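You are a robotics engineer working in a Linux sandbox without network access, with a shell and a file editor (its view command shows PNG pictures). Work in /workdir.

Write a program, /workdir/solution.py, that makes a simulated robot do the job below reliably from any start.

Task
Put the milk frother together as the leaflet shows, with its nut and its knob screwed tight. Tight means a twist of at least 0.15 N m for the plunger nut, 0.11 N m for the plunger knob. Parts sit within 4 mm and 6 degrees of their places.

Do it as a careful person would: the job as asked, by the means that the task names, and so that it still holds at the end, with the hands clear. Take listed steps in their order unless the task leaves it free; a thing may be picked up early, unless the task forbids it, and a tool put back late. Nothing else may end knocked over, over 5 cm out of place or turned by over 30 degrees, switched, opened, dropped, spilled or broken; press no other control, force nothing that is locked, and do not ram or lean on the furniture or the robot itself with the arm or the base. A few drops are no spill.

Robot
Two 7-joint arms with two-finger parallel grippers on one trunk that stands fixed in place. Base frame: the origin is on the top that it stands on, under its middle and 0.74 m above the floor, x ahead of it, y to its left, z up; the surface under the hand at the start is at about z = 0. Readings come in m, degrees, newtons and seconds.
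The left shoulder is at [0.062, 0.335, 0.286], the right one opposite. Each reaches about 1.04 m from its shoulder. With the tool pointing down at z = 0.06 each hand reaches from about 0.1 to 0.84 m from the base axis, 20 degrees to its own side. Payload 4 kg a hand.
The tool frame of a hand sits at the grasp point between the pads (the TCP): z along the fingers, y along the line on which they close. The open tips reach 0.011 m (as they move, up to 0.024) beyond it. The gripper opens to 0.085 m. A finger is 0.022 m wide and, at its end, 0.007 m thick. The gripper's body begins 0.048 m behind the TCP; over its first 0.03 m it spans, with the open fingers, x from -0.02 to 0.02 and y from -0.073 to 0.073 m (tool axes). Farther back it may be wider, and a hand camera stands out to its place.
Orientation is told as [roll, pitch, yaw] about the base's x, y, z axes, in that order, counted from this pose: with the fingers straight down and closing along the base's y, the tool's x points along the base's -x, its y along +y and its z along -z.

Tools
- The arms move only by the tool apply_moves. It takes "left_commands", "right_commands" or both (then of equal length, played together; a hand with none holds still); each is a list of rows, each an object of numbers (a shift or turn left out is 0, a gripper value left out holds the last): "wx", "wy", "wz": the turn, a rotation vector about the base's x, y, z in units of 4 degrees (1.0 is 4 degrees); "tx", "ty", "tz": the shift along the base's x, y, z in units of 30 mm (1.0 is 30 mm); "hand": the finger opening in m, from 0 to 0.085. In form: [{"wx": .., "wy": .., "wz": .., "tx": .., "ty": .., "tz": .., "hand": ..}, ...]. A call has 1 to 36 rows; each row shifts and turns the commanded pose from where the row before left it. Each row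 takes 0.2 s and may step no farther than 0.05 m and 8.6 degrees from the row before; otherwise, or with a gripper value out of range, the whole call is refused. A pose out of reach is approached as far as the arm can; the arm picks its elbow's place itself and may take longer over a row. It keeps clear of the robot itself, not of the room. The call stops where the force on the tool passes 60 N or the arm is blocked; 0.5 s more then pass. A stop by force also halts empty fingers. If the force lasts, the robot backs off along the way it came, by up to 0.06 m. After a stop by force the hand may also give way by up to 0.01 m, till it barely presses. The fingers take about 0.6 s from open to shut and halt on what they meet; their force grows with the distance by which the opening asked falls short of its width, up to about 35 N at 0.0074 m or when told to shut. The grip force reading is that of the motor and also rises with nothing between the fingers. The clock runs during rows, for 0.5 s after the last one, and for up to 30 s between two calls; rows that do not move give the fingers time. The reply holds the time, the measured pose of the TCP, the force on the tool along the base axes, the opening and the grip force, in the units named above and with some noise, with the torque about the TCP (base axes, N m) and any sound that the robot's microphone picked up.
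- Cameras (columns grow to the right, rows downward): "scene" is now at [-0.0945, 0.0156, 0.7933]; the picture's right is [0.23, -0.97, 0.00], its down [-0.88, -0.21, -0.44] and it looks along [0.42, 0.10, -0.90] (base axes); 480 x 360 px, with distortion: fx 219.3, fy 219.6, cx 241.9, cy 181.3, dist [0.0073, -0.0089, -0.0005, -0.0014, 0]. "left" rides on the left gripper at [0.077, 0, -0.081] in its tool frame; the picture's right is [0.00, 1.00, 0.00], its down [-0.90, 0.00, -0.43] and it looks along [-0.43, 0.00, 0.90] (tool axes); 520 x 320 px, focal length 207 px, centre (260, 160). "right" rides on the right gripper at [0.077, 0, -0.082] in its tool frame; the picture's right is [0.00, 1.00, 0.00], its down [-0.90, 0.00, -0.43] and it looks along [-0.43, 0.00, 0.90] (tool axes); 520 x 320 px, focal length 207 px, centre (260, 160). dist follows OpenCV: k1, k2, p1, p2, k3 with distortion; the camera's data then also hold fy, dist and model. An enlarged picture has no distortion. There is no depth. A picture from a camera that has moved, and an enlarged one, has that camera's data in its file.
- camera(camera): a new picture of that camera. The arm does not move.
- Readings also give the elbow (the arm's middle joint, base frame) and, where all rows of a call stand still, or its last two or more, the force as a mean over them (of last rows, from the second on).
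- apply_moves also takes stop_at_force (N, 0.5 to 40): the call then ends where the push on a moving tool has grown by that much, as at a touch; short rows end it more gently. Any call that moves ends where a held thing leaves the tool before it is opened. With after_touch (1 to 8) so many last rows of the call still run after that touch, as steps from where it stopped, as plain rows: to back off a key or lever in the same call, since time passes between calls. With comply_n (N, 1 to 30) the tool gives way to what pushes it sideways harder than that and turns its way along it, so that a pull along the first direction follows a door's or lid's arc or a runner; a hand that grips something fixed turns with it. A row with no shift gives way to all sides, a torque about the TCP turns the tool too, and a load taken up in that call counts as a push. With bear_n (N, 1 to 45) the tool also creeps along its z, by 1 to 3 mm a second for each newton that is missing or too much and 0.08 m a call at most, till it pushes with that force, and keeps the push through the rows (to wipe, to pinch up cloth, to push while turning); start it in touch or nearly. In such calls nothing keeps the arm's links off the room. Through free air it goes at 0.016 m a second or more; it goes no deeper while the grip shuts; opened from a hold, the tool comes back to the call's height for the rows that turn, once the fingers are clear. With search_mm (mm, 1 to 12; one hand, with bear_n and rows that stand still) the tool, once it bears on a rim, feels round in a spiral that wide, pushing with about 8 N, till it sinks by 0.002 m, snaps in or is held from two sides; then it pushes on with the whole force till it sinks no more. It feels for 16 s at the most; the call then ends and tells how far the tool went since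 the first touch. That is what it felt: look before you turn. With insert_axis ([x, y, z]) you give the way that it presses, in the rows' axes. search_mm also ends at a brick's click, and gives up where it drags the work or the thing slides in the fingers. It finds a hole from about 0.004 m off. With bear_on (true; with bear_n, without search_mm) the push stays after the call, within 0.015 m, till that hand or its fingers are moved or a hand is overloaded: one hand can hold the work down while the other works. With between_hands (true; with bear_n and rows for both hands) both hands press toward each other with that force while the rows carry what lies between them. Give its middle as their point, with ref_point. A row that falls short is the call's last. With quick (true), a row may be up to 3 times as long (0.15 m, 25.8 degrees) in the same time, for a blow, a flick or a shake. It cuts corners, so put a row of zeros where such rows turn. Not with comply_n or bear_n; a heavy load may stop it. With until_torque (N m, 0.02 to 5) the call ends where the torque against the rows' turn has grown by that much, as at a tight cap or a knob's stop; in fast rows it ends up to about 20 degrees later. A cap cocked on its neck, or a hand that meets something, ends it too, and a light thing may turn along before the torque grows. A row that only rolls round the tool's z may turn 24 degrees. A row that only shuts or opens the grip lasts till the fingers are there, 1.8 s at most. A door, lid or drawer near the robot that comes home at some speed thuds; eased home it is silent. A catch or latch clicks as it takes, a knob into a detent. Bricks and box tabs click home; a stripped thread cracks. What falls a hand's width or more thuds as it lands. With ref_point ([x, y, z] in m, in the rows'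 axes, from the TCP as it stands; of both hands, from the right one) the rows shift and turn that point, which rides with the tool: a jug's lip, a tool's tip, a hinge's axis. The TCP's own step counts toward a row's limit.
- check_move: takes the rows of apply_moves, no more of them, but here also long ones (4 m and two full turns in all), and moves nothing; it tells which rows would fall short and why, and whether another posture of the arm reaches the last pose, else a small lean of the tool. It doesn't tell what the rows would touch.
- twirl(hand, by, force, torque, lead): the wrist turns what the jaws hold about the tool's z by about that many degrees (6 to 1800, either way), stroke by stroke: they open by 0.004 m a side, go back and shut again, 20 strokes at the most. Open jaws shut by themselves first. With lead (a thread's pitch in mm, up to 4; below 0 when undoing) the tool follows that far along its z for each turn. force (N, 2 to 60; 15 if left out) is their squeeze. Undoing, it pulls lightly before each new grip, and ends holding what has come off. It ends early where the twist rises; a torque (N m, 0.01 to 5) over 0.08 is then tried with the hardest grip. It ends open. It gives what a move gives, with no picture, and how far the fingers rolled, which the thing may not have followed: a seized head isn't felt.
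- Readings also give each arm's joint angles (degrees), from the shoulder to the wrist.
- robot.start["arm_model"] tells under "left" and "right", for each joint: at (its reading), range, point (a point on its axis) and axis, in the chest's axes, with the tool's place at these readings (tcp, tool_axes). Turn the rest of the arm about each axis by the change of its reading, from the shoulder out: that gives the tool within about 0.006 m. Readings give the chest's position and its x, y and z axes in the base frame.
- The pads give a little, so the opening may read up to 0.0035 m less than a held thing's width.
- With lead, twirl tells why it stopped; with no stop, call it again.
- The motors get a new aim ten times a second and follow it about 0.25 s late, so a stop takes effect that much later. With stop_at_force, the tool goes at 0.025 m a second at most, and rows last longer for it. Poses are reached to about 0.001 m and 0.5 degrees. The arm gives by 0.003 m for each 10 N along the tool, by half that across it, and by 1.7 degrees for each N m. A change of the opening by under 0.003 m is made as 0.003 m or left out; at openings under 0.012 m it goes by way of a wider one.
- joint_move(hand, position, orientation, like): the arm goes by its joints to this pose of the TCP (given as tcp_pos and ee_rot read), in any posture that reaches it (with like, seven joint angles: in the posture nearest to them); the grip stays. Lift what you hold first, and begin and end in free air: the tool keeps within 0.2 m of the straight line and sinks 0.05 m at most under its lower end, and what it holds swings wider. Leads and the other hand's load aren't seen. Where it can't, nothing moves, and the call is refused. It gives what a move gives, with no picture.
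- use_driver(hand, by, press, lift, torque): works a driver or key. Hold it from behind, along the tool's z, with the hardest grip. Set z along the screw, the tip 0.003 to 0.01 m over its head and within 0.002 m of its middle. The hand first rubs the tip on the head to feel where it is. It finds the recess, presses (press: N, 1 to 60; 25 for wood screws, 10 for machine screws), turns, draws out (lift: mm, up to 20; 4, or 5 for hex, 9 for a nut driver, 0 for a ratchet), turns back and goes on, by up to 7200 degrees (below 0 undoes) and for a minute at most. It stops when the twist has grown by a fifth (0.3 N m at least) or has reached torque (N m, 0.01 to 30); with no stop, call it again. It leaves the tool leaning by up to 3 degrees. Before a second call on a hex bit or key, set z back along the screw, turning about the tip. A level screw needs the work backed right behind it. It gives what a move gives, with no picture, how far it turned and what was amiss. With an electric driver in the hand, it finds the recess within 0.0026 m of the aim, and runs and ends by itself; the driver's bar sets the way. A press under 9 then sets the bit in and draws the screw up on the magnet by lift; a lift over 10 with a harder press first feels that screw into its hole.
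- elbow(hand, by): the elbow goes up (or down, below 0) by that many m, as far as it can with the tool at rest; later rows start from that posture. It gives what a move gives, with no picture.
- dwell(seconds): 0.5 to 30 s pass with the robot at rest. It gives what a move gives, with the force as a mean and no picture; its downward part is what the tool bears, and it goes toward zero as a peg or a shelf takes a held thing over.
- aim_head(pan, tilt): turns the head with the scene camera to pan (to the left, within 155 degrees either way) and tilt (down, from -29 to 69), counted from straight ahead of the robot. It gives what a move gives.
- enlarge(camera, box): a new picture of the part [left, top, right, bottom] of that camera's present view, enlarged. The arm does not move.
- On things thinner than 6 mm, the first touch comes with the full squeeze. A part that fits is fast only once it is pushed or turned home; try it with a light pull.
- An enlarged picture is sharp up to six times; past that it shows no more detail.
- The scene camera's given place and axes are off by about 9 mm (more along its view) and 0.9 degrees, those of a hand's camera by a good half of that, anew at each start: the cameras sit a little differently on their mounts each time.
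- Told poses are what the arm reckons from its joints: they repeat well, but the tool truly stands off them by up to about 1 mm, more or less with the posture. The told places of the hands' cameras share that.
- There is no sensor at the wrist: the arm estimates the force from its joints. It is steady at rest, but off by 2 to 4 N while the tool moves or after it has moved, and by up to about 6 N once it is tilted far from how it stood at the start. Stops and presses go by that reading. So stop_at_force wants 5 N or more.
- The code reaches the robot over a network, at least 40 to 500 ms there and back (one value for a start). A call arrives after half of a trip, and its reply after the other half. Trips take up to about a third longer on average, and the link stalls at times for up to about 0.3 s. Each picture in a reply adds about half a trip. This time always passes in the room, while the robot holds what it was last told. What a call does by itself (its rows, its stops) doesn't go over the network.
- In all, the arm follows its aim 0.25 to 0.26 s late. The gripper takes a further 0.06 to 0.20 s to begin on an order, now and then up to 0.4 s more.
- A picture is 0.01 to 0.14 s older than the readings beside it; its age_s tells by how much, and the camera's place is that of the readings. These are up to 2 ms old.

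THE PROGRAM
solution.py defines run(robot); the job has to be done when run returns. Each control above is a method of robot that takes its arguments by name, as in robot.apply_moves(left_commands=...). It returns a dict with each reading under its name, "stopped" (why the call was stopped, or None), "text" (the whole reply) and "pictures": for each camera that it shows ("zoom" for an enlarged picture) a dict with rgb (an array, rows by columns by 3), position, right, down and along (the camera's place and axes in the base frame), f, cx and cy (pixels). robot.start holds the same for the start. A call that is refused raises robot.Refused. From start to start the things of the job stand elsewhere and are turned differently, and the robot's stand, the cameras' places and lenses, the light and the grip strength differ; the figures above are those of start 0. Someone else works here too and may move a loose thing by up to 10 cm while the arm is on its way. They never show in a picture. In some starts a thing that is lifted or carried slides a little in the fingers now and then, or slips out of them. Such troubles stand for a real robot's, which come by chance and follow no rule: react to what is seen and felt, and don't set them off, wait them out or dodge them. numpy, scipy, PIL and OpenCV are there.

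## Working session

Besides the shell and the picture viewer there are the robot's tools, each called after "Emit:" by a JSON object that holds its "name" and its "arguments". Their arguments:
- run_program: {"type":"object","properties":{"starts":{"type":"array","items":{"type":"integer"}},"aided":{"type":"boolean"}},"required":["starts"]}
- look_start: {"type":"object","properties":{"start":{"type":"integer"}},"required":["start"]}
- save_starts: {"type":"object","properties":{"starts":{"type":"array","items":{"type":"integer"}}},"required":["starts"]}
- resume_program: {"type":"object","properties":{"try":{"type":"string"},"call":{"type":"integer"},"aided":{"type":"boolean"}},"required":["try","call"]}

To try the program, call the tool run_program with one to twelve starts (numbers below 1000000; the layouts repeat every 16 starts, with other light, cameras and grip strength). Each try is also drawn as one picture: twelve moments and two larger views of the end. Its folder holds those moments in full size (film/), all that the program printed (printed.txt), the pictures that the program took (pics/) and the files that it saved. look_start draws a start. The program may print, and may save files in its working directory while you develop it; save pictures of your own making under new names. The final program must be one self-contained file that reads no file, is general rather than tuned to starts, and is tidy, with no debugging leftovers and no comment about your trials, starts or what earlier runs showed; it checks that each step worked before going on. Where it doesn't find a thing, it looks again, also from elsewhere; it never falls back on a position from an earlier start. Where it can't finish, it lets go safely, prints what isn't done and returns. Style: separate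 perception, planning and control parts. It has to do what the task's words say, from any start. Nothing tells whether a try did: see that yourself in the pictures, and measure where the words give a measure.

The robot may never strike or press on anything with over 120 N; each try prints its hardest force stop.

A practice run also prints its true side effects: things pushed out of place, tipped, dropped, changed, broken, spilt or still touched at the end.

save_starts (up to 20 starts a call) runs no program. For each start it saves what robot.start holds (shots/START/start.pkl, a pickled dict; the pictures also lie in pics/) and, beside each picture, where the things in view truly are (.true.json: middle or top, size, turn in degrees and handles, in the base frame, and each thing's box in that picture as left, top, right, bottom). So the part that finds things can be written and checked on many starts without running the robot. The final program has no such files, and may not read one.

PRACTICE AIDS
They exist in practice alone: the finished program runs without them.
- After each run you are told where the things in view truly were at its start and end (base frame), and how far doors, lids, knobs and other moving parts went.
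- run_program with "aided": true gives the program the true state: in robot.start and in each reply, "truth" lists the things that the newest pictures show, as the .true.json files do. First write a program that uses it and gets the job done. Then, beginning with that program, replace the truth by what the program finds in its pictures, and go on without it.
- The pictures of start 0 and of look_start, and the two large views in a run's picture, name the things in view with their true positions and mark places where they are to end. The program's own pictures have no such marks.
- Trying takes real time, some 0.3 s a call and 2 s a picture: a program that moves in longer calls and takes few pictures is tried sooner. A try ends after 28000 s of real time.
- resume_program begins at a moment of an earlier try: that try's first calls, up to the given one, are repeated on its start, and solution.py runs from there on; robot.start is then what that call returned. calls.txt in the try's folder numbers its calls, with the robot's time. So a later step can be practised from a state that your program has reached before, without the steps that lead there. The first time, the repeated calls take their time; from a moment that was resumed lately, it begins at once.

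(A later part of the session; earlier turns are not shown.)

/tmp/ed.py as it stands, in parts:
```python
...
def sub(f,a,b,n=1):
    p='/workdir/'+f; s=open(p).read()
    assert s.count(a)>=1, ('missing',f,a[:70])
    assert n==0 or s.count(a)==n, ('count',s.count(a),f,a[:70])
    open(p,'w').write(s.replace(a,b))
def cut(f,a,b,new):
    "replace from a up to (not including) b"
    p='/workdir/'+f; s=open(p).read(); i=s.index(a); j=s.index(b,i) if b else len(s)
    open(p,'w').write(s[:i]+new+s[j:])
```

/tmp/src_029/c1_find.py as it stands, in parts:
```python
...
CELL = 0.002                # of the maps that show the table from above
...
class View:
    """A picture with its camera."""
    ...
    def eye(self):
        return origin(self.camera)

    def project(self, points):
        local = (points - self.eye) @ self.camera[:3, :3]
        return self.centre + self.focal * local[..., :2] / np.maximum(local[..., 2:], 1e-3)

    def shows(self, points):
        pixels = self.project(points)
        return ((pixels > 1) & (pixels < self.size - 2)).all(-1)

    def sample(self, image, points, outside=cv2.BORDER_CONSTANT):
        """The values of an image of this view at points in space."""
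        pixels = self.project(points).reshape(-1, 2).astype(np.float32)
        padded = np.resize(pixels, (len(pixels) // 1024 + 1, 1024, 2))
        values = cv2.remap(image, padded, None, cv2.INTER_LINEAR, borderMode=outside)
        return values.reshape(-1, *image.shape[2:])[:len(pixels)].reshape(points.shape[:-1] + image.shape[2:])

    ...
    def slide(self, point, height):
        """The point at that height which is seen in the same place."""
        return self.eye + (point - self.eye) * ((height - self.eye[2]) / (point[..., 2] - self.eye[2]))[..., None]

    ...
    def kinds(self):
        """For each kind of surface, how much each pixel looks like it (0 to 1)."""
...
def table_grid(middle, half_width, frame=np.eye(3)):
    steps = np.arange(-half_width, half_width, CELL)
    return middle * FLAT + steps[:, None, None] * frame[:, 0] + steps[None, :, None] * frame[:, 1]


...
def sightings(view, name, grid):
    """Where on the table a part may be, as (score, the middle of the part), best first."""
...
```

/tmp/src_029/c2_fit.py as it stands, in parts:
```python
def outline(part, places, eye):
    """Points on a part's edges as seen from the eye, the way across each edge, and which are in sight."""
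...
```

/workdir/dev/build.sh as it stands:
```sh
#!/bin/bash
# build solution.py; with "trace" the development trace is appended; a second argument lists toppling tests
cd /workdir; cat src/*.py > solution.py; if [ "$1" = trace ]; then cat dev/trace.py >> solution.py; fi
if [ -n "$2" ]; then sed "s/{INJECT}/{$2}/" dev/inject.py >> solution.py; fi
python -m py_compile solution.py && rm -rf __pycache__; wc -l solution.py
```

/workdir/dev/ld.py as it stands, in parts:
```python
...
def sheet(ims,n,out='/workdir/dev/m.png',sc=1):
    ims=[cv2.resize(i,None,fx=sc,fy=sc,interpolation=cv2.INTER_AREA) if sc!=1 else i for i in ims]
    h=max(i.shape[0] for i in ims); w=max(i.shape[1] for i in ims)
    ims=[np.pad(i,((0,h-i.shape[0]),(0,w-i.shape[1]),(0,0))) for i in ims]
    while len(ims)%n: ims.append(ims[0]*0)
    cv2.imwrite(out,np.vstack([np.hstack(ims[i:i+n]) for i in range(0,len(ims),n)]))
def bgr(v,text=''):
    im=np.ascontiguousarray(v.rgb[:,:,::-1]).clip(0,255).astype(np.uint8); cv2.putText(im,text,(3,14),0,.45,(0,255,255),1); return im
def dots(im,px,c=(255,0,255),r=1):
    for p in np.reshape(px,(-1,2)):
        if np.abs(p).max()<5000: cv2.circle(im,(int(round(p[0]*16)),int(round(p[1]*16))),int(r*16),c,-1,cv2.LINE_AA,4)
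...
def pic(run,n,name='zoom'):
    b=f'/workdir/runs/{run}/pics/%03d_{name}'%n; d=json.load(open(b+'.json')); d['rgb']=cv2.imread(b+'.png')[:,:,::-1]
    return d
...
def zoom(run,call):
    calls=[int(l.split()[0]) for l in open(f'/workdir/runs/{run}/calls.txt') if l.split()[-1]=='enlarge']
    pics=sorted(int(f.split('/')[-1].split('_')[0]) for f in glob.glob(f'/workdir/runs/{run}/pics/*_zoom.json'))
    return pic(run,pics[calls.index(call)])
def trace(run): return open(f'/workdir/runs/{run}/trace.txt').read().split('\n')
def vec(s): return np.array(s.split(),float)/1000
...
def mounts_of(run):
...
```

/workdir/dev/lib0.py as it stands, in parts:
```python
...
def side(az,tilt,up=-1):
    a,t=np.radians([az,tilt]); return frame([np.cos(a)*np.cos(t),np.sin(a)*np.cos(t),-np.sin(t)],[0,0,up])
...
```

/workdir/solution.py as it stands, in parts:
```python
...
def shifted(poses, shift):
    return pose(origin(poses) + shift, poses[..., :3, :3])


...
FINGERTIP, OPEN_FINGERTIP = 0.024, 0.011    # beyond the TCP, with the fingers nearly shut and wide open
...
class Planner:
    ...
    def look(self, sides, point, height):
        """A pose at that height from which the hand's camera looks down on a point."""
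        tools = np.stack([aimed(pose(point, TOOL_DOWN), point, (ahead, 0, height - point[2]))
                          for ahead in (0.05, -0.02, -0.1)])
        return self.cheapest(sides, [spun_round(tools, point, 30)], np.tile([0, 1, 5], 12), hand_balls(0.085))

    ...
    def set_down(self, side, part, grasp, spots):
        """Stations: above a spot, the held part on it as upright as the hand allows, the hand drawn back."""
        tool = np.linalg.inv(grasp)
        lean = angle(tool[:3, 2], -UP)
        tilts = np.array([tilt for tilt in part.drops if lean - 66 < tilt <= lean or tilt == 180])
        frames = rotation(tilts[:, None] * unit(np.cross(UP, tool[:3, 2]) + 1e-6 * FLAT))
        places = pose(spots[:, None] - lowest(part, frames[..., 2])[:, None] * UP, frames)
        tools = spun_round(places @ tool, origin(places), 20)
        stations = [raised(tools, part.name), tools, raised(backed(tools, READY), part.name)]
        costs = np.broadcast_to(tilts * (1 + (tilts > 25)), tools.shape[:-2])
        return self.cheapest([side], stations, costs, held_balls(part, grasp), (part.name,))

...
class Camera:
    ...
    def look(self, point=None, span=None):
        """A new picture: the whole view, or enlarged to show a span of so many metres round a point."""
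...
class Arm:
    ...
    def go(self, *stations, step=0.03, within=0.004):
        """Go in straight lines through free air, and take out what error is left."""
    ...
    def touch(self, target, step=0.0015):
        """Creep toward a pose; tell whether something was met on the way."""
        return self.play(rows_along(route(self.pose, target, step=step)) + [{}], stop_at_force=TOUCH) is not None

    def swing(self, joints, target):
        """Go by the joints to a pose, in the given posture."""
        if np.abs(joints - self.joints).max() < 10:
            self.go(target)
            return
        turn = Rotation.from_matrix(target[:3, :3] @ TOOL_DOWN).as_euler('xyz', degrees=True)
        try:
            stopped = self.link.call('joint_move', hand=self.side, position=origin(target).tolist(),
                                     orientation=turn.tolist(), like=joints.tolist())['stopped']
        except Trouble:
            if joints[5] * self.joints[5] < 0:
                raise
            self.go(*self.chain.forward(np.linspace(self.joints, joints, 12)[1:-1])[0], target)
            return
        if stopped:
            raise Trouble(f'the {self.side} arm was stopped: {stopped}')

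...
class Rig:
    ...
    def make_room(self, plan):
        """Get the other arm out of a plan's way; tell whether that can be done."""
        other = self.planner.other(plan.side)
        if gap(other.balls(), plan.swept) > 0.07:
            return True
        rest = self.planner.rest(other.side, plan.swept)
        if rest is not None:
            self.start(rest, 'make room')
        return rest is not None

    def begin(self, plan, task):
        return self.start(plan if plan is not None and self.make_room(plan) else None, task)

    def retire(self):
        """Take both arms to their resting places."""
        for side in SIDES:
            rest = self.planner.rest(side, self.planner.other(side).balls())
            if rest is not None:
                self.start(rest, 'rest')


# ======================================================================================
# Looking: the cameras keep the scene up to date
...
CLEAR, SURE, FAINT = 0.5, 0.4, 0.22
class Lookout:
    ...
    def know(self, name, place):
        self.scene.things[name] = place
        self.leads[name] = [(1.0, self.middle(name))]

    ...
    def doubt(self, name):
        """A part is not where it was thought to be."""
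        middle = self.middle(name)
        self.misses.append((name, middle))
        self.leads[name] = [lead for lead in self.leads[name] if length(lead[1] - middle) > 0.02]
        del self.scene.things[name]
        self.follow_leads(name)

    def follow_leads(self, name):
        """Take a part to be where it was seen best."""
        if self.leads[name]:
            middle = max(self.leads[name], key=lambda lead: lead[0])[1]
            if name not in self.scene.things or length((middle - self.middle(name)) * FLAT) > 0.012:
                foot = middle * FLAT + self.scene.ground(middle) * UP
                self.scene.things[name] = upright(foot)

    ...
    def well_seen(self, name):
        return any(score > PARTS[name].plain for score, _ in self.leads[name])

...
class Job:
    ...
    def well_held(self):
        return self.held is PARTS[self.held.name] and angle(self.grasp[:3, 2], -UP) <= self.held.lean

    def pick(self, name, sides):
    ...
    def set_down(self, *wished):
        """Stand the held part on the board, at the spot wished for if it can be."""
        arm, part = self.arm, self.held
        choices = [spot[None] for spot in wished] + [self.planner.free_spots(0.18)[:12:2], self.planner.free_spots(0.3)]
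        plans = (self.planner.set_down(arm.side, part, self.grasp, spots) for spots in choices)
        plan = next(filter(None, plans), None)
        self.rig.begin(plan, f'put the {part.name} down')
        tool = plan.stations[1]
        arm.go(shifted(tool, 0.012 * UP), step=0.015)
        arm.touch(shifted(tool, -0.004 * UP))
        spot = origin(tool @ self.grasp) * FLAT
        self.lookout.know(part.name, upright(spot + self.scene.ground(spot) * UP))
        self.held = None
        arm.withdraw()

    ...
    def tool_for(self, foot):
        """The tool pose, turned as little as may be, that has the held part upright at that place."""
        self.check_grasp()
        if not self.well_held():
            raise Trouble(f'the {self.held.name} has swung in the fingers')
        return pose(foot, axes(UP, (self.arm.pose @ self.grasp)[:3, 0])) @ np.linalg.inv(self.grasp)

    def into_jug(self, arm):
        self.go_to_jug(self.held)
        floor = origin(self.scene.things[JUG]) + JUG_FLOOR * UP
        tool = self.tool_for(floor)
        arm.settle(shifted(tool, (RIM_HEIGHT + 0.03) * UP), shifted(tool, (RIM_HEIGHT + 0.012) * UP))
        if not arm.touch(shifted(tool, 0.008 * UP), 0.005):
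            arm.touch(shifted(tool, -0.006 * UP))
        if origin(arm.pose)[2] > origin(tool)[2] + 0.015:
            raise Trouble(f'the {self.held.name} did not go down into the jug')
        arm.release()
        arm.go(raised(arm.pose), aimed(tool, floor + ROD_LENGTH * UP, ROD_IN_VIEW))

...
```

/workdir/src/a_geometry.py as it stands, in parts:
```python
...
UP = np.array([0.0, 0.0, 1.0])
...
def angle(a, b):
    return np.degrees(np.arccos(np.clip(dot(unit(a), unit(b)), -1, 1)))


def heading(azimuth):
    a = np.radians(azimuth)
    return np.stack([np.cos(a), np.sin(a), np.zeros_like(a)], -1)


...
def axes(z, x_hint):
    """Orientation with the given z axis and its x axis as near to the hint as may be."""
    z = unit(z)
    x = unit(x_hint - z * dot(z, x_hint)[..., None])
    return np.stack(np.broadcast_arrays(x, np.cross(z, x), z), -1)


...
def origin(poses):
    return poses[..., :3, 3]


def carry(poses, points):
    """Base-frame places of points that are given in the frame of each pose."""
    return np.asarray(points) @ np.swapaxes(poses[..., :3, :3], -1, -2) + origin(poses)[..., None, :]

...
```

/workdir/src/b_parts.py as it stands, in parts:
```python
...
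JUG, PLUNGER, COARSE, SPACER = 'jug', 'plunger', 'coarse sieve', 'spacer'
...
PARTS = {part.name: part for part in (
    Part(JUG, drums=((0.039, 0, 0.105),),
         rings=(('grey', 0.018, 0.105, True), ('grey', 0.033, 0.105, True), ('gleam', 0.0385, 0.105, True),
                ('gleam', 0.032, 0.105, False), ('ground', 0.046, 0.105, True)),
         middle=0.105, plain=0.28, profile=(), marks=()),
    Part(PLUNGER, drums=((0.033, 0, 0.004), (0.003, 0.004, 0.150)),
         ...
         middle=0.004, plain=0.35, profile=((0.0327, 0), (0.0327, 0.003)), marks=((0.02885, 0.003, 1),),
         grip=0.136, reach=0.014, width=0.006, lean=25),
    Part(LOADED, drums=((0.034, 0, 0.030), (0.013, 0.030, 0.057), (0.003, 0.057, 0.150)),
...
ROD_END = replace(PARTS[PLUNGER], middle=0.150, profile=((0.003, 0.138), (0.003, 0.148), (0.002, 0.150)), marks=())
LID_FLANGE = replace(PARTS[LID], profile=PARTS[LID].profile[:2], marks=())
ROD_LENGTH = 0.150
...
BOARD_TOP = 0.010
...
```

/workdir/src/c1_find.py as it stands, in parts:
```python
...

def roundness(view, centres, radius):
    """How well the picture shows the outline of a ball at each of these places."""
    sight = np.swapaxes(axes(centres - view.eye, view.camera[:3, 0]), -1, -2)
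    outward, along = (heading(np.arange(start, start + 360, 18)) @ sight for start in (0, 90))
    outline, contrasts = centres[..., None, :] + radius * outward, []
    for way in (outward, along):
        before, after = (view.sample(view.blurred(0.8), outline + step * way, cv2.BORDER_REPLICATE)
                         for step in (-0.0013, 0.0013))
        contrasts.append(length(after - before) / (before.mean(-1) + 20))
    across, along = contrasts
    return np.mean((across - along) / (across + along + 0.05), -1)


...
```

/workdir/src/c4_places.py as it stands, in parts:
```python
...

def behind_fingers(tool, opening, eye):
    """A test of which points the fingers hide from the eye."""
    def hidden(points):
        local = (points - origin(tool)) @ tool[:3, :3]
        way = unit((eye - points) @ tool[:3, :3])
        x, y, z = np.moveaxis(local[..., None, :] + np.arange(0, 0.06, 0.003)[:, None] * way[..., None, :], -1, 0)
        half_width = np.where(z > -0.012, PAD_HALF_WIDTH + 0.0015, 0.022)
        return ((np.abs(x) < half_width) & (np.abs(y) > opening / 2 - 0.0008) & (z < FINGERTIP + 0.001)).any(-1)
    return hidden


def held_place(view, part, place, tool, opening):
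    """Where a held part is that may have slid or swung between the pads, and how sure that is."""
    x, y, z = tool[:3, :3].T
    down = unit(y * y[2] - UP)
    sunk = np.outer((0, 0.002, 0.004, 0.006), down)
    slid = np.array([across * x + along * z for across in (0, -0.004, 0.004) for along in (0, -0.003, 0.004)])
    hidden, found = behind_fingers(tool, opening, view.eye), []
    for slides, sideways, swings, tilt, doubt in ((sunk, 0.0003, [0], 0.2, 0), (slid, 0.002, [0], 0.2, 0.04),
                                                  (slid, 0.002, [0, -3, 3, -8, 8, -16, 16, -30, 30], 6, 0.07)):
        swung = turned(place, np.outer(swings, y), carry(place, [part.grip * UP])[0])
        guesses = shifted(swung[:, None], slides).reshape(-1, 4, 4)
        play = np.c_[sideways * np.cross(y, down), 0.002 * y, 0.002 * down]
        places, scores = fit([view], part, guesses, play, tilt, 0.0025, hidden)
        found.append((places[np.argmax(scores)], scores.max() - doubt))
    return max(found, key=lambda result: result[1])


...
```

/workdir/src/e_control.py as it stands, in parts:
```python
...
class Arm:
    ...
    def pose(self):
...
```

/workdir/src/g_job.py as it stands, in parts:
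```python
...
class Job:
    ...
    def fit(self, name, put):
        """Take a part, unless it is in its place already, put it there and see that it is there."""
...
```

View /workdir/dev/m.png

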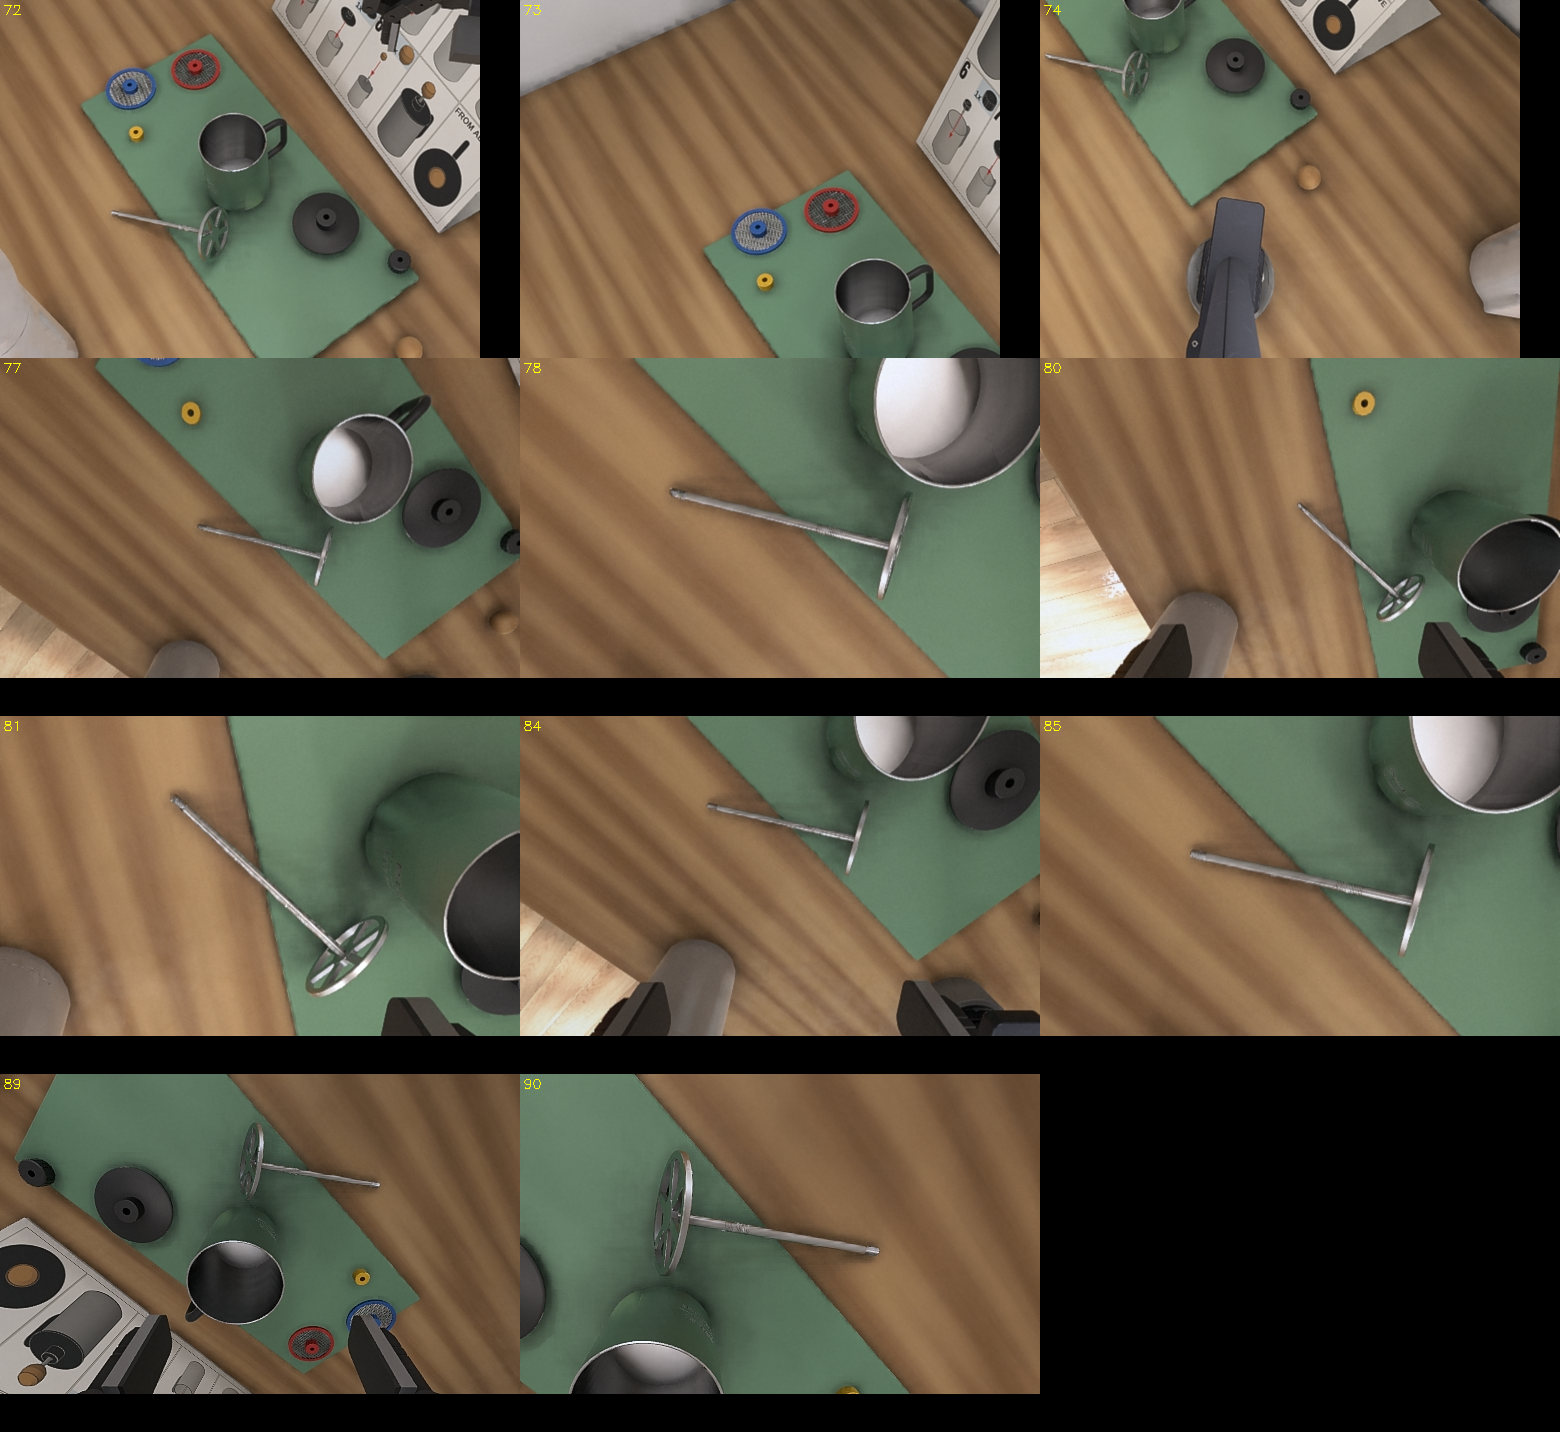

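```bash
cd /workdir && cat /tmp/ed.py; cp -r src /tmp/src_030; cat > /tmp/e31.py <<'E'
exec(open('/tmp/ed.py').read())
sub('b_parts',"""         grip=0.136, reach=0.014, width=0.006, lean=25),""",
"""         grip=0.136, reach=0.014, width=0.006, lean=25, fallen=dict(grip=0.09, reach=0.006, drops=(0, 10))),""")
sub('b_parts',"""LID_FLANGE = replace(""","""TOPPLED = replace(PARTS[PLUNGER], middle=0.075, profile=PARTS[PLUNGER].profile + ((0.003, 0.003), (0.003, 0.150)))
LID_FLANGE = replace(""")
sub('c1_find',"""def roundness(view""",'''def line_mean(image, bearing, aside):
    ends = (np.outer((-0.06, 0.06), heading(bearing)) + aside * heading(bearing + 90))[:, 1::-1] / CELL
    line = cv2.line(np.zeros((71, 71), np.float32), *np.int32(np.round(35 + ends)).tolist(), 1)
    return cv2.filter2D(image, -1, line / line.sum(), borderType=cv2.BORDER_CONSTANT)


def roundness(view''')
sub('c4_places',"""def behind_fingers(""",'''def ways_to_topple(view, grid):
    """The ways in which the plunger may lie with its rod along the straightest grey line on bare ground."""
    grid, bearings = grid + 0.025 * UP, np.arange(0, 180, 2)
    grey, ground = (view.sample(view.kinds[kind], grid) for kind in ('grey', 'ground'))
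    scores = np.array([line_mean(grey, bearing, 0) * line_mean(ground, bearing, -0.009)
                       * line_mean(ground, bearing, 0.009) for bearing in bearings])
    index, row, column = np.unravel_index(scores.argmax(), scores.shape)
    ways, wheel_at, under_wheel, under_tip = (values.ravel() for values in np.meshgrid(
        (0, 180), np.arange(-0.105, -0.045, 0.004), (0, BOARD_TOP), (0, BOARD_TOP)))
    ways = heading(bearings[index] + ways)
    wheels = view.slide(grid[row, column] + wheel_at[:, None] * ways, under_wheel + 0.032)
    tips = view.slide(grid[row, column] + (wheel_at[:, None] + ROD_LENGTH) * ways, under_tip + 0.003)
    return pose(wheels, axes(tips - wheels, UP))


def toppled_place(view, guesses):
    """How the plunger lies if it has fallen over, and how well the picture bears that out."""
    places, scores = fit([view], TOPPLED, guesses, np.diag([0.003, 0.003, 0.001]), 1.5, 0.004)
    return places[np.argmax(scores)], scores.max()


def behind_fingers(''')
sub('c4_places',"sunk = np.outer((0, 0.002, 0.004, 0.006), down)","sunk = np.outer(np.arange(0, 2 * part.reach + 0.002, 0.002), down)")
E
python /tmp/e31.py
cat > /tmp/v2.py <<'E'
exec(open('/workdir/dev/ld.py').read())
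np.set_printoptions(precision=3,suppress=True)
run='030_start52'
M=mounts_of(run); print(M.keys())
print([l for l in trace(run) if 'look round' in l])
ims=[]
for n in (72,73,74,77,78,80,81,84,85,89,90):
    v=View(pic(run,n)) if n<75 else View(pic(run,n),M['left'])
    t=time.time()
    g=table_grid(np.array([.26,.2,0]),.25)
    p,s=toppled_place(v,ways_to_topple(v,g))
    im=bgr(v,'%d %.2f'%(n,s)); pts,_,se=outline(TOPPLED,p,v.eye); dots(im,v.project(pts[se])); ims.append(im)
    print(n,round(s,2),origin(p),carry(p,[[0,0,.15]])[0],round(angle(p[:3,2],UP),1),'t %.1f'%(time.time()-t),[round(s,2) for s,_ in sightings(v,PLUNGER,g)][:2])
sheet(ims,3)
E
python /tmp/v2.py
```

```text
import re,sys
def sub(f,a,b,n=1):
    p='/workdir/'+f; s=open(p).read()
    assert s.count(a)>=1, ('missing',f,a[:70])
    assert n==0 or s.count(a)==n, ('count',s.count(a),f,a[:70])
    open(p,'w').write(s.replace(a,b))
def cut(f,a,b,new):
    "replace from a up to (not including) b"
    p='/workdir/'+f; s=open(p).read(); i=s.index(a); j=s.index(b,i) if b else len(s)
    open(p,'w').write(s[:i]+new+s[j:])
dict_keys(['left', 'right'])
['  59  102.4     start look round Plan(left 2 [ 28. -13.   0. 113.   0.  80. -28.])', '  62  109.2     start look round Plan(left 2 [  9. -10.   0. 129.   0.  61. -39.])', '  65  112.7     start look round Plan(left 3 [ 35. -14.   0. 132.   0.  63. -35.])', '  69  120.9     start look round Plan(right 2 [ 65.  37.   0.  73.   0.  69. 115.])']Traceback (most recent call last):
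  File "/tmp/e31.py", line 2, in <module>
    sub('b_parts',"""         grip=0.136, reach=0.014, width=0.006, lean=25),""",
    ~~~^^^^^^^^^^^^^^^^^^^^^^^^^^^^^^^^^^^^^^^^^^^^^^^^^^^^^^^^^^^^^^^^^^^^^^^^^^
    """         grip=0.136, reach=0.014, width=0.006, lean=25, fallen=dict(grip=0.09, reach=0.006, drops=(0, 10))),""")
    ^^^^^^^^^^^^^^^^^^^^^^^^^^^^^^^^^^^^^^^^^^^^^^^^^^^^^^^^^^^^^^^^^^^^^^^^^^^^^^^^^^^^^^^^^^^^^^^^^^^^^^^^^^^^^^^^^^^
  File "<string>", line 3, in sub
FileNotFoundError: [Errno 2] No such file or directory: '/workdir/b_parts'
Traceback (most recent call last):
  File "/tmp/v2.py", line 11, in <module>
    p,s=toppled_place(v,ways_to_topple(v,g))
        ^^^^^^^^^^^^^
NameError: name 'toppled_place' is not defined
```

```bash
cd /workdir && sed -i "s#p='/workdir/'+f;#p='/workdir/'+(f if '/' in f else 'src/'+f+'.py');#" /tmp/ed.py && python /tmp/e31.py && sed -i "s/View(pic(run,n),M\['left'\])/View(pic(run,n),M['left' if n<88 else 'right'])/" /tmp/v2.py && python /tmp/v2.py
```

```text
dict_keys(['left', 'right'])
['  59  102.4     start look round Plan(left 2 [ 28. -13.   0. 113.   0.  80. -28.])', '  62  109.2     start look round Plan(left 2 [  9. -10.   0. 129.   0.  61. -39.])', '  65  112.7     start look round Plan(left 3 [ 35. -14.   0. 132.   0.  63. -35.])', '  69  120.9     start look round Plan(right 2 [ 65.  37.   0.  73.   0.  69. 115.])']
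72 0.46 [0.215 0.156 0.041] [0.238 0.3   0.008] 102.9 t 1.1 [0.05, 0.03]
73 0.47 [0.455 0.003 0.032] [0.388 0.134 0.003] 101.2 t 1.1 [0.03]
74 0.55 [0.233 0.326 0.032] [0.234 0.179 0.002] 101.7 t 1.1 [0.04, 0.04]
77 0.51 [0.229 0.158 0.042] [0.256 0.301 0.005] 104.3 t 1.1 [0.03, 0.03]
78 0.53 [0.229 0.158 0.042] [0.256 0.3   0.004] 104.4 t 1.4 []
80 0.48 [0.228 0.156 0.041] [0.254 0.298 0.001] 105.6 t 1.4 [0.08, 0.07]
81 0.49 [0.228 0.156 0.041] [0.255 0.299 0.002] 105.2 t 1.4 [0.07, 0.05]
84 0.64 [0.229 0.156 0.036] [ 0.255  0.299 -0.   ] 104.2 t 1.1 [0.03]
85 0.6 [0.228 0.155 0.036] [ 0.255  0.299 -0.   ] 103.9 t 1.3 []
89 0.47 [0.229 0.159 0.042] [0.255 0.302 0.007] 103.7 t 1.3 [0.04, 0.04]
90 0.49 [0.229 0.158 0.043] [0.257 0.301 0.006] 104.6 t 1.5 [0.03]
```

View /workdir/dev/m.png

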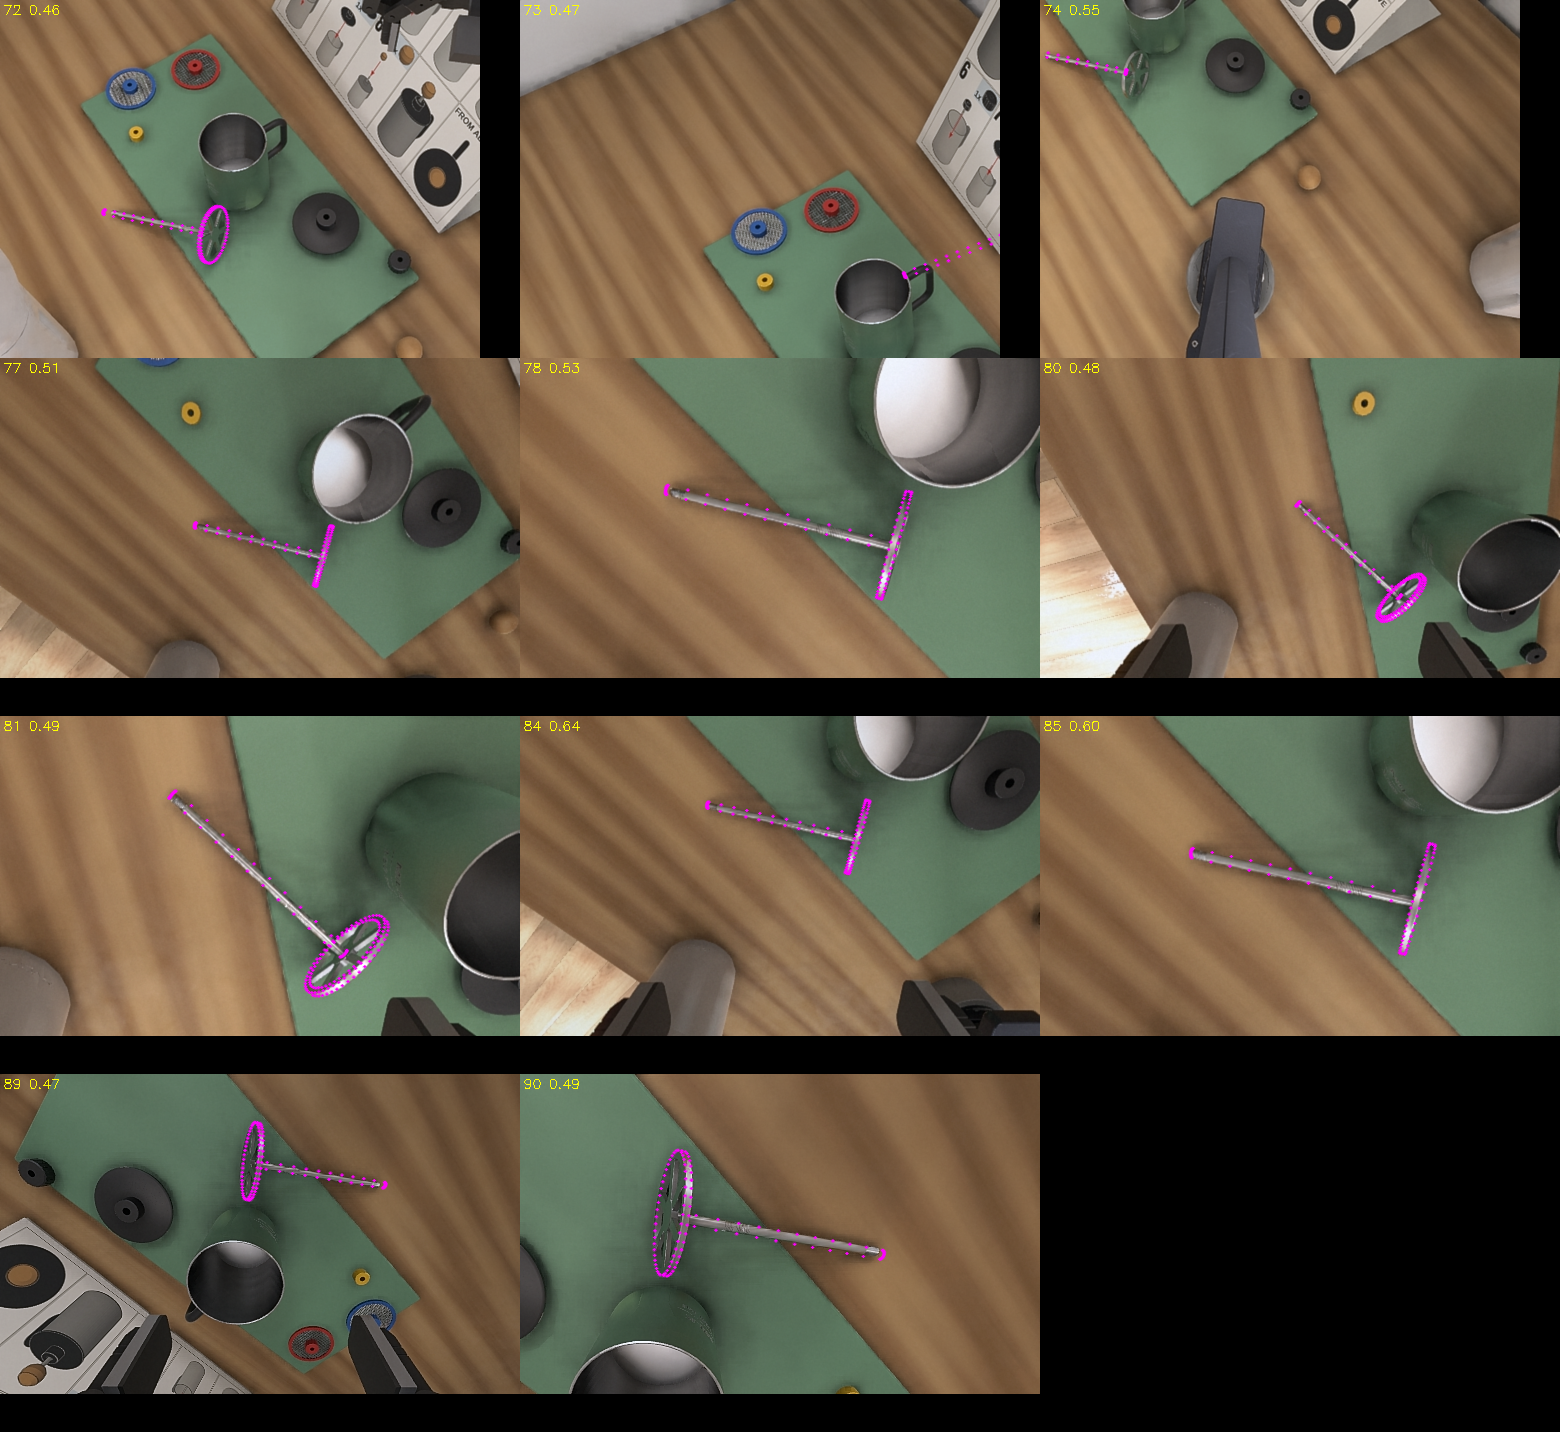

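```bash
cd /workdir && cat > /tmp/v3.py <<'E'
exec(open('/workdir/dev/ld.py').read())
np.set_printoptions(precision=3,suppress=True)
def line(view,grid):
    grid, bearings = grid + 0.025 * UP, np.arange(0, 180, 2)
    grey, ground = (view.sample(view.kinds[kind], grid) for kind in ('grey', 'ground'))
    return max((line_mean(grey, b, 0) * line_mean(ground, b, -0.009)* line_mean(ground, b, 0.009)).max() for b in bearings)
def tp(v,g):
    gs=ways_to_topple(v,g); gs=gs[v.shows(carry(gs,[0*UP,.15*UP])).all(-1)]
    return toppled_place(v,gs) if len(gs) else (np.eye(4),0)
run='030_start52'
M=mounts_of(run)
for n in (72,73,74,77,78,80,81,84,85,89,90):
    v=View(pic(run,n)) if n<75 else View(pic(run,n),M['left' if n<88 else 'right'])
    g=table_grid(np.array([.26,.2,0]),.25)
    print(n,round(line(v,g),2),round(tp(v,g)[1],2))
for run in ['029_start%d'%k for k in (32,35,36,37,40,41,42,43,44,45,46,47)]:
    out=[]
    T=trace(run)
    gl=[(int(l[:4])+1,l) for l in T if '> glance' in l][:9]
    for c,l in gl:
        v=View(zoom(run,c)); p=vec(re.search(r'\[(.*?)\]',l).group(1)); g=table_grid(p,.7*float(l.split()[-1]))
        s=line(v,g); out.append('%.2f/%.2f'%(s,tp(v,g)[1] if s>.2 else 0))
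    print(run,*out)
E
python /tmp/v3.py
```

```text
72 0.86 0.46
73 0.28 0.32
74 0.83 0.48
77 0.95 0.51
78 0.97 0.53
80 0.95 0.48
81 0.96 0.49
84 0.96 0.64
85 0.97 0.6
89 0.94 0.47
90 0.95 0.49
029_start32 0.33/0.31 0.35/0.29 0.26/0.25 0.34/0.24 0.32/0.27 0.37/0.22 0.32/0.31 0.37/0.23 0.27/0.32
029_start35 0.33/0.35 0.33/0.22 0.32/0.32 0.33/0.43 0.36/0.25 0.37/0.21 0.25/0.25 0.33/0.34 0.31/0.22
029_start36 0.28/0.21 0.27/0.31 0.29/0.23 0.32/0.36 0.32/0.41 0.37/0.25 0.26/0.19 0.27/0.11 0.25/0.12
029_start37 0.28/0.35 0.28/0.36 0.25/0.20 0.31/0.27 0.33/0.35 0.35/0.38 0.24/0.26 0.28/0.27 0.28/0.26
029_start40 0.28/0.30 0.28/0.29 0.25/0.29 0.30/0.34 0.31/0.29 0.28/0.23 0.28/0.25 0.25/0.22 0.33/0.30
029_start41 0.28/0.38 0.30/0.46 0.27/0.27 0.37/0.28 0.30/0.27 0.36/0.25 0.26/0.26 0.25/0.26 0.30/0.36
029_start42 0.36/0.28 0.31/0.25 0.32/0.18 0.32/0.37 0.32/0.31 0.37/0.31 0.30/0.25 0.33/0.18 0.30/0.35
029_start43 0.44/0.57 0.42/0.54 0.25/0.23 0.32/0.30 0.34/0.21 0.39/0.28 0.34/0.31 0.31/0.34 0.31/0.32
029_start44 0.29/0.45 0.29/0.43 0.26/0.24 0.34/0.13 0.32/0.35 0.35/0.23 0.32/0.21 0.32/0.27 0.25/0.18
029_start45 0.36/0.51 0.40/0.51 0.25/0.27 0.34/0.36 0.32/0.37 0.36/0.41 0.36/0.42 0.25/0.31 0.34/0.27
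029_start46 0.35/0.46 0.47/0.47 0.25/0.19 0.33/0.34 0.33/0.25 0.34/0.30 0.27/0.15 0.32/0.22 0.25/0.22
029_start47 0.30/0.37 0.31/0.48 0.26/0.27 0.35/0.44 0.34/0.29 0.35/0.29 0.32/0.34 0.35/0.27 0.26/0.18
```

```bash
cd /workdir && cat > /tmp/e32.py <<'E'
exec(open('/tmp/ed.py').read())
sub('b_parts',"lean=25, fallen=dict(grip=0.09, reach=0.006, drops=(0, 10))),","lean=25,\n         fallen=dict(grip=0.09, reach=0.006, drops=(0, 10, 20, 101))),")
cut('c4_places',"def ways_to_topple(","def behind_fingers(",'''def ways_to_topple(view, grid):
    """The ways in which the plunger may lie on its side, if a straight grey line crosses the bare ground."""
    grid, bearings = grid + 0.025 * UP, np.arange(0, 180, 2)
    grey, ground = (view.sample(view.kinds[kind], grid) for kind in ('grey', 'ground'))
    scores = np.array([line_mean(grey, bearing, 0) * line_mean(ground, bearing, -0.009)
                       * line_mean(ground, bearing, 0.009) for bearing in bearings])
    index, row, column = np.unravel_index(scores.argmax(), scores.shape)
    ways, wheel_at, under_wheel, under_tip = (values.ravel() for values in np.meshgrid(
        (0, 180), np.arange(-0.105, -0.045, 0.004), (0, BOARD_TOP), (0, BOARD_TOP)))
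    ways = heading(bearings[index] + ways)
    wheels = view.slide(grid[row, column] + wheel_at[:, None] * ways, under_wheel + 0.032)
    tips = view.slide(grid[row, column] + (wheel_at[:, None] + ROD_LENGTH) * ways, under_tip + 0.003)
    return pose(wheels, axes(tips - wheels, UP))[view.shows(wheels) & (scores.max() > 0.6)]


''')
sub('f_lookout',"""            self.follow_leads(name)

    def scan(""","""            self.follow_leads(name)
        if PLUNGER in self.leads and not self.well_seen(PLUNGER):
            self.see_toppled(view, grid)

    def scan(""")
sub('f_lookout',"""                return True
        self.doubt(name)
        return False
""",'''                return True
        if name == PLUNGER and self.see_toppled(arm.camera.look(middle, 0.34), table_grid(middle, 0.2)):
            return True
        self.doubt(name)
        return False

    def see_toppled(self, view, grid):
        """Tell whether the plunger is seen lying on its side."""
        guesses = list(ways_to_topple(view, grid))
        if PLUNGER in self.scene.things and self.scene.things[PLUNGER][2, 2] < 0:
            guesses.append(self.scene.things[PLUNGER])
        if guesses:
            places, scores = fit([view], TOPPLED, np.array(guesses), np.diag([0.003, 0.003, 0.001]), 1.5, 0.004)
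            if scores.max() > (SURE + FAINT) / 2:
                self.know(PLUNGER, places[np.argmax(scores)])
                return True
        return False
''')
sub('d_planning',"or tilt == 180]","or tilt > 100]")
sub('e_control','''    def swing(self''','''    def lower(self, target):
        """Feel downward to a little beyond a pose, slowly near it."""
        if not self.touch(shifted(target, 0.008 * UP), 0.005):
            self.touch(shifted(target, -0.006 * UP))

    def swing(self''')
sub('g_job',"""        if not arm.touch(shifted(tool, 0.008 * UP), 0.005):
            arm.touch(shifted(tool, -0.006 * UP))
""","""        arm.lower(tool)
""")
sub('g_job',"""        arm.go(shifted(tool, 0.012 * UP), step=0.015)
        arm.touch(shifted(tool, -0.004 * UP))
""","""        arm.go(shifted(tool, 0.04 * UP))
        arm.lower(tool)
""")
sub('g_job',"""        return self.held is PARTS[self.held.name] and angle(self.grasp[:3, 2], -UP) <= self.held.lean
""",'''        """Whether the part is held the way to fit it, and not merely by its end."""
        deep = carry(self.grasp, [self.held.grip * UP])[0, 2] < FINGERTIP + 0.004
        return self.held is PARTS[self.held.name] and deep and angle(self.grasp[:3, 2], -UP) <= self.held.lean
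''')
sub('g_job',"has swung in the fingers","has moved in the fingers")
E
python /tmp/e32.py && dev/build.sh && awk 'length>120' solution.py; grep -n "toppled_place" src/*; grep -n "truth coarse" runs/029_start32/trace.txt | head; cat runs/029_start32/printed.txt | head -3;  cat runs/029_start41/printed.txt | head -3; cat dev/plan_test.py
```

```text
2054 solution.py
5:   1    1.0             * truth coarse sieve [0.483, 0.313, 0.016] -135.0 [0.068, 0.068, 0.011]
181:  84  138.3                   * truth coarse sieve [0.482, 0.313, 0.216] -131.0 [0.068, 0.068, 0.011]
192:  86  141.6                 * truth coarse sieve [0.122, 0.246, 0.008] -16.0 [0.068, 0.068, 0.011]
202:  87  143.3             * truth coarse sieve [0.121, 0.246, 0.006] -16.0 [0.068, 0.068, 0.011]
532: 237  397.2                   * truth coarse sieve [0.119, 0.248, 0.006] -16.0 [0.068, 0.068, 0.011]
Trying to put the plunger into the jug: the left arm was stopped: stopped in row 12 (left hand): the held thing left the tool; the commanded pose is now the measured one
Trying to put the coarse sieve on the rod: the left arm was stopped: stopped (left hand): the held thing left the tool; the commanded pose is now the measured one
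Trying to put the coarse sieve on the rod: the hand met something on its way to the coarse sieve
Trying to put the nut on the rod: the jug is not in view
Trying to put the nut on the rod: the jug is not in view
Trying to put the nut on the rod: the jug is not in view
exec(open('/workdir/dev/ld.py').read())
sys.path.insert(0,'/workdir/dev'); import fake
HEAD={int(n.split('start')[1])%16:[r for r in rec if r['cam']=='scene'][0]['picture'] for n,rec in recs()}
for k in sys.argv[1:]:
    F=fake.Fake(k); rig=Rig(F); sc=rig.scene; P=rig.planner; use_truth(sc,F.start['truth']); t=time.time(); out=[]
    try:
        for a in rig.arms.values(): a.go(shifted(a.pose,(.36-origin(a.pose)[2])*UP))
        v=View(HEAD.get(int(k),F.start['pictures']['scene'])); b=Board(v); tb=sc.board.place; sc.lay_out(b,Backdrop(v,b),np.r_[[(*a.chain.foot,.13) for a in rig.arms.values()],rig.balls()])
        sc.board.place=sc.backdrop.place=shifted(b.place,origin(tb)-origin(b.place))
        for s in rig.arms:
            p=P.calibration(s); a=rig.begin(p,'cal'); a.go(*p.stations); out.append('cal %.0f'%p.cost)
        for n in (PLUNGER,COARSE,SPACER,FINE,NUT,LOADED,LID,KNOB):
            if n==LOADED:
                t0=time.time(); sd,spot=P.workplace(sc.things[PLUNGER]); p=P.pick([sd],LOADED,sc.things[PLUNGER]); a=rig.begin(p,'out'); g=np.linalg.inv(p.stations[-1])@sc.things.pop(PLUNGER)
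                p2=P.set_down(a.side,PARTS[LOADED],g,spot[None]); rig.begin(p2,'down'); sc.things[LOADED]=upright(spot)
                top,w=P.two_hands(spot); S=rig.begin(w,'side'); T=rig.start(P.twirl(top.side,spot,True),'top'); S.go(*w.stations[1:]); S.go(w.stations[0])
                out.append('\n     nut: spot %s out %.0f down %.0f top %s %.0f side %.0f %s cpu %.0f\n    '%(((spot-origin(sc.board.place))[:2]@sc.board.place[:2,:2]).round(2),p.cost,p2.cost,top.side,top.cost,w.cost,w.joints.round(),time.time()-t0))
            if n not in sc.things: out.append(n+' unseen'); continue
            fs=P.fitters(PARTS[n]); p=P.pick(fs,n,sc.things[n]) or (out.append('OTHER') or P.pick(SIDES,n,sc.things[n])); a=rig.begin(p,n); g=np.linalg.inv(p.stations[-1])@sc.things.pop(n)
            if n==KNOB:
                q=P.set_down(a.side,PARTS[n],g@pose(0*UP,rotation([0,70,0])),P.free_spots(.18)[:12:2]); out.append('(down %s)'%(q and '%.0f'%q.cost))
            q=P.fitting(a.side,PARTS[n],g); rig.begin(q,'fit '+n)
            out.append('%s %s %.0f/%.0f%s'%(n[:6],a.side[0],p.cost,q.cost,' lean %.0f'%angle(g[:3,2],-UP) if angle(g[:3,2],-UP)>1 else ''))
            if n in(PLUNGER,LOADED): sc.things[PLUNGER]=upright(origin(sc.things[JUG])+JUG_FLOOR*UP)
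    except Trouble as e: out.append('TROUBLE '+str(e))
    print(k,' | '.join(out),'cpu %.0f'%(time.time()-t),'t',round(F.t),'MB',__import__('resource').getrusage(0).ru_maxrss>>10,flush=True)
```

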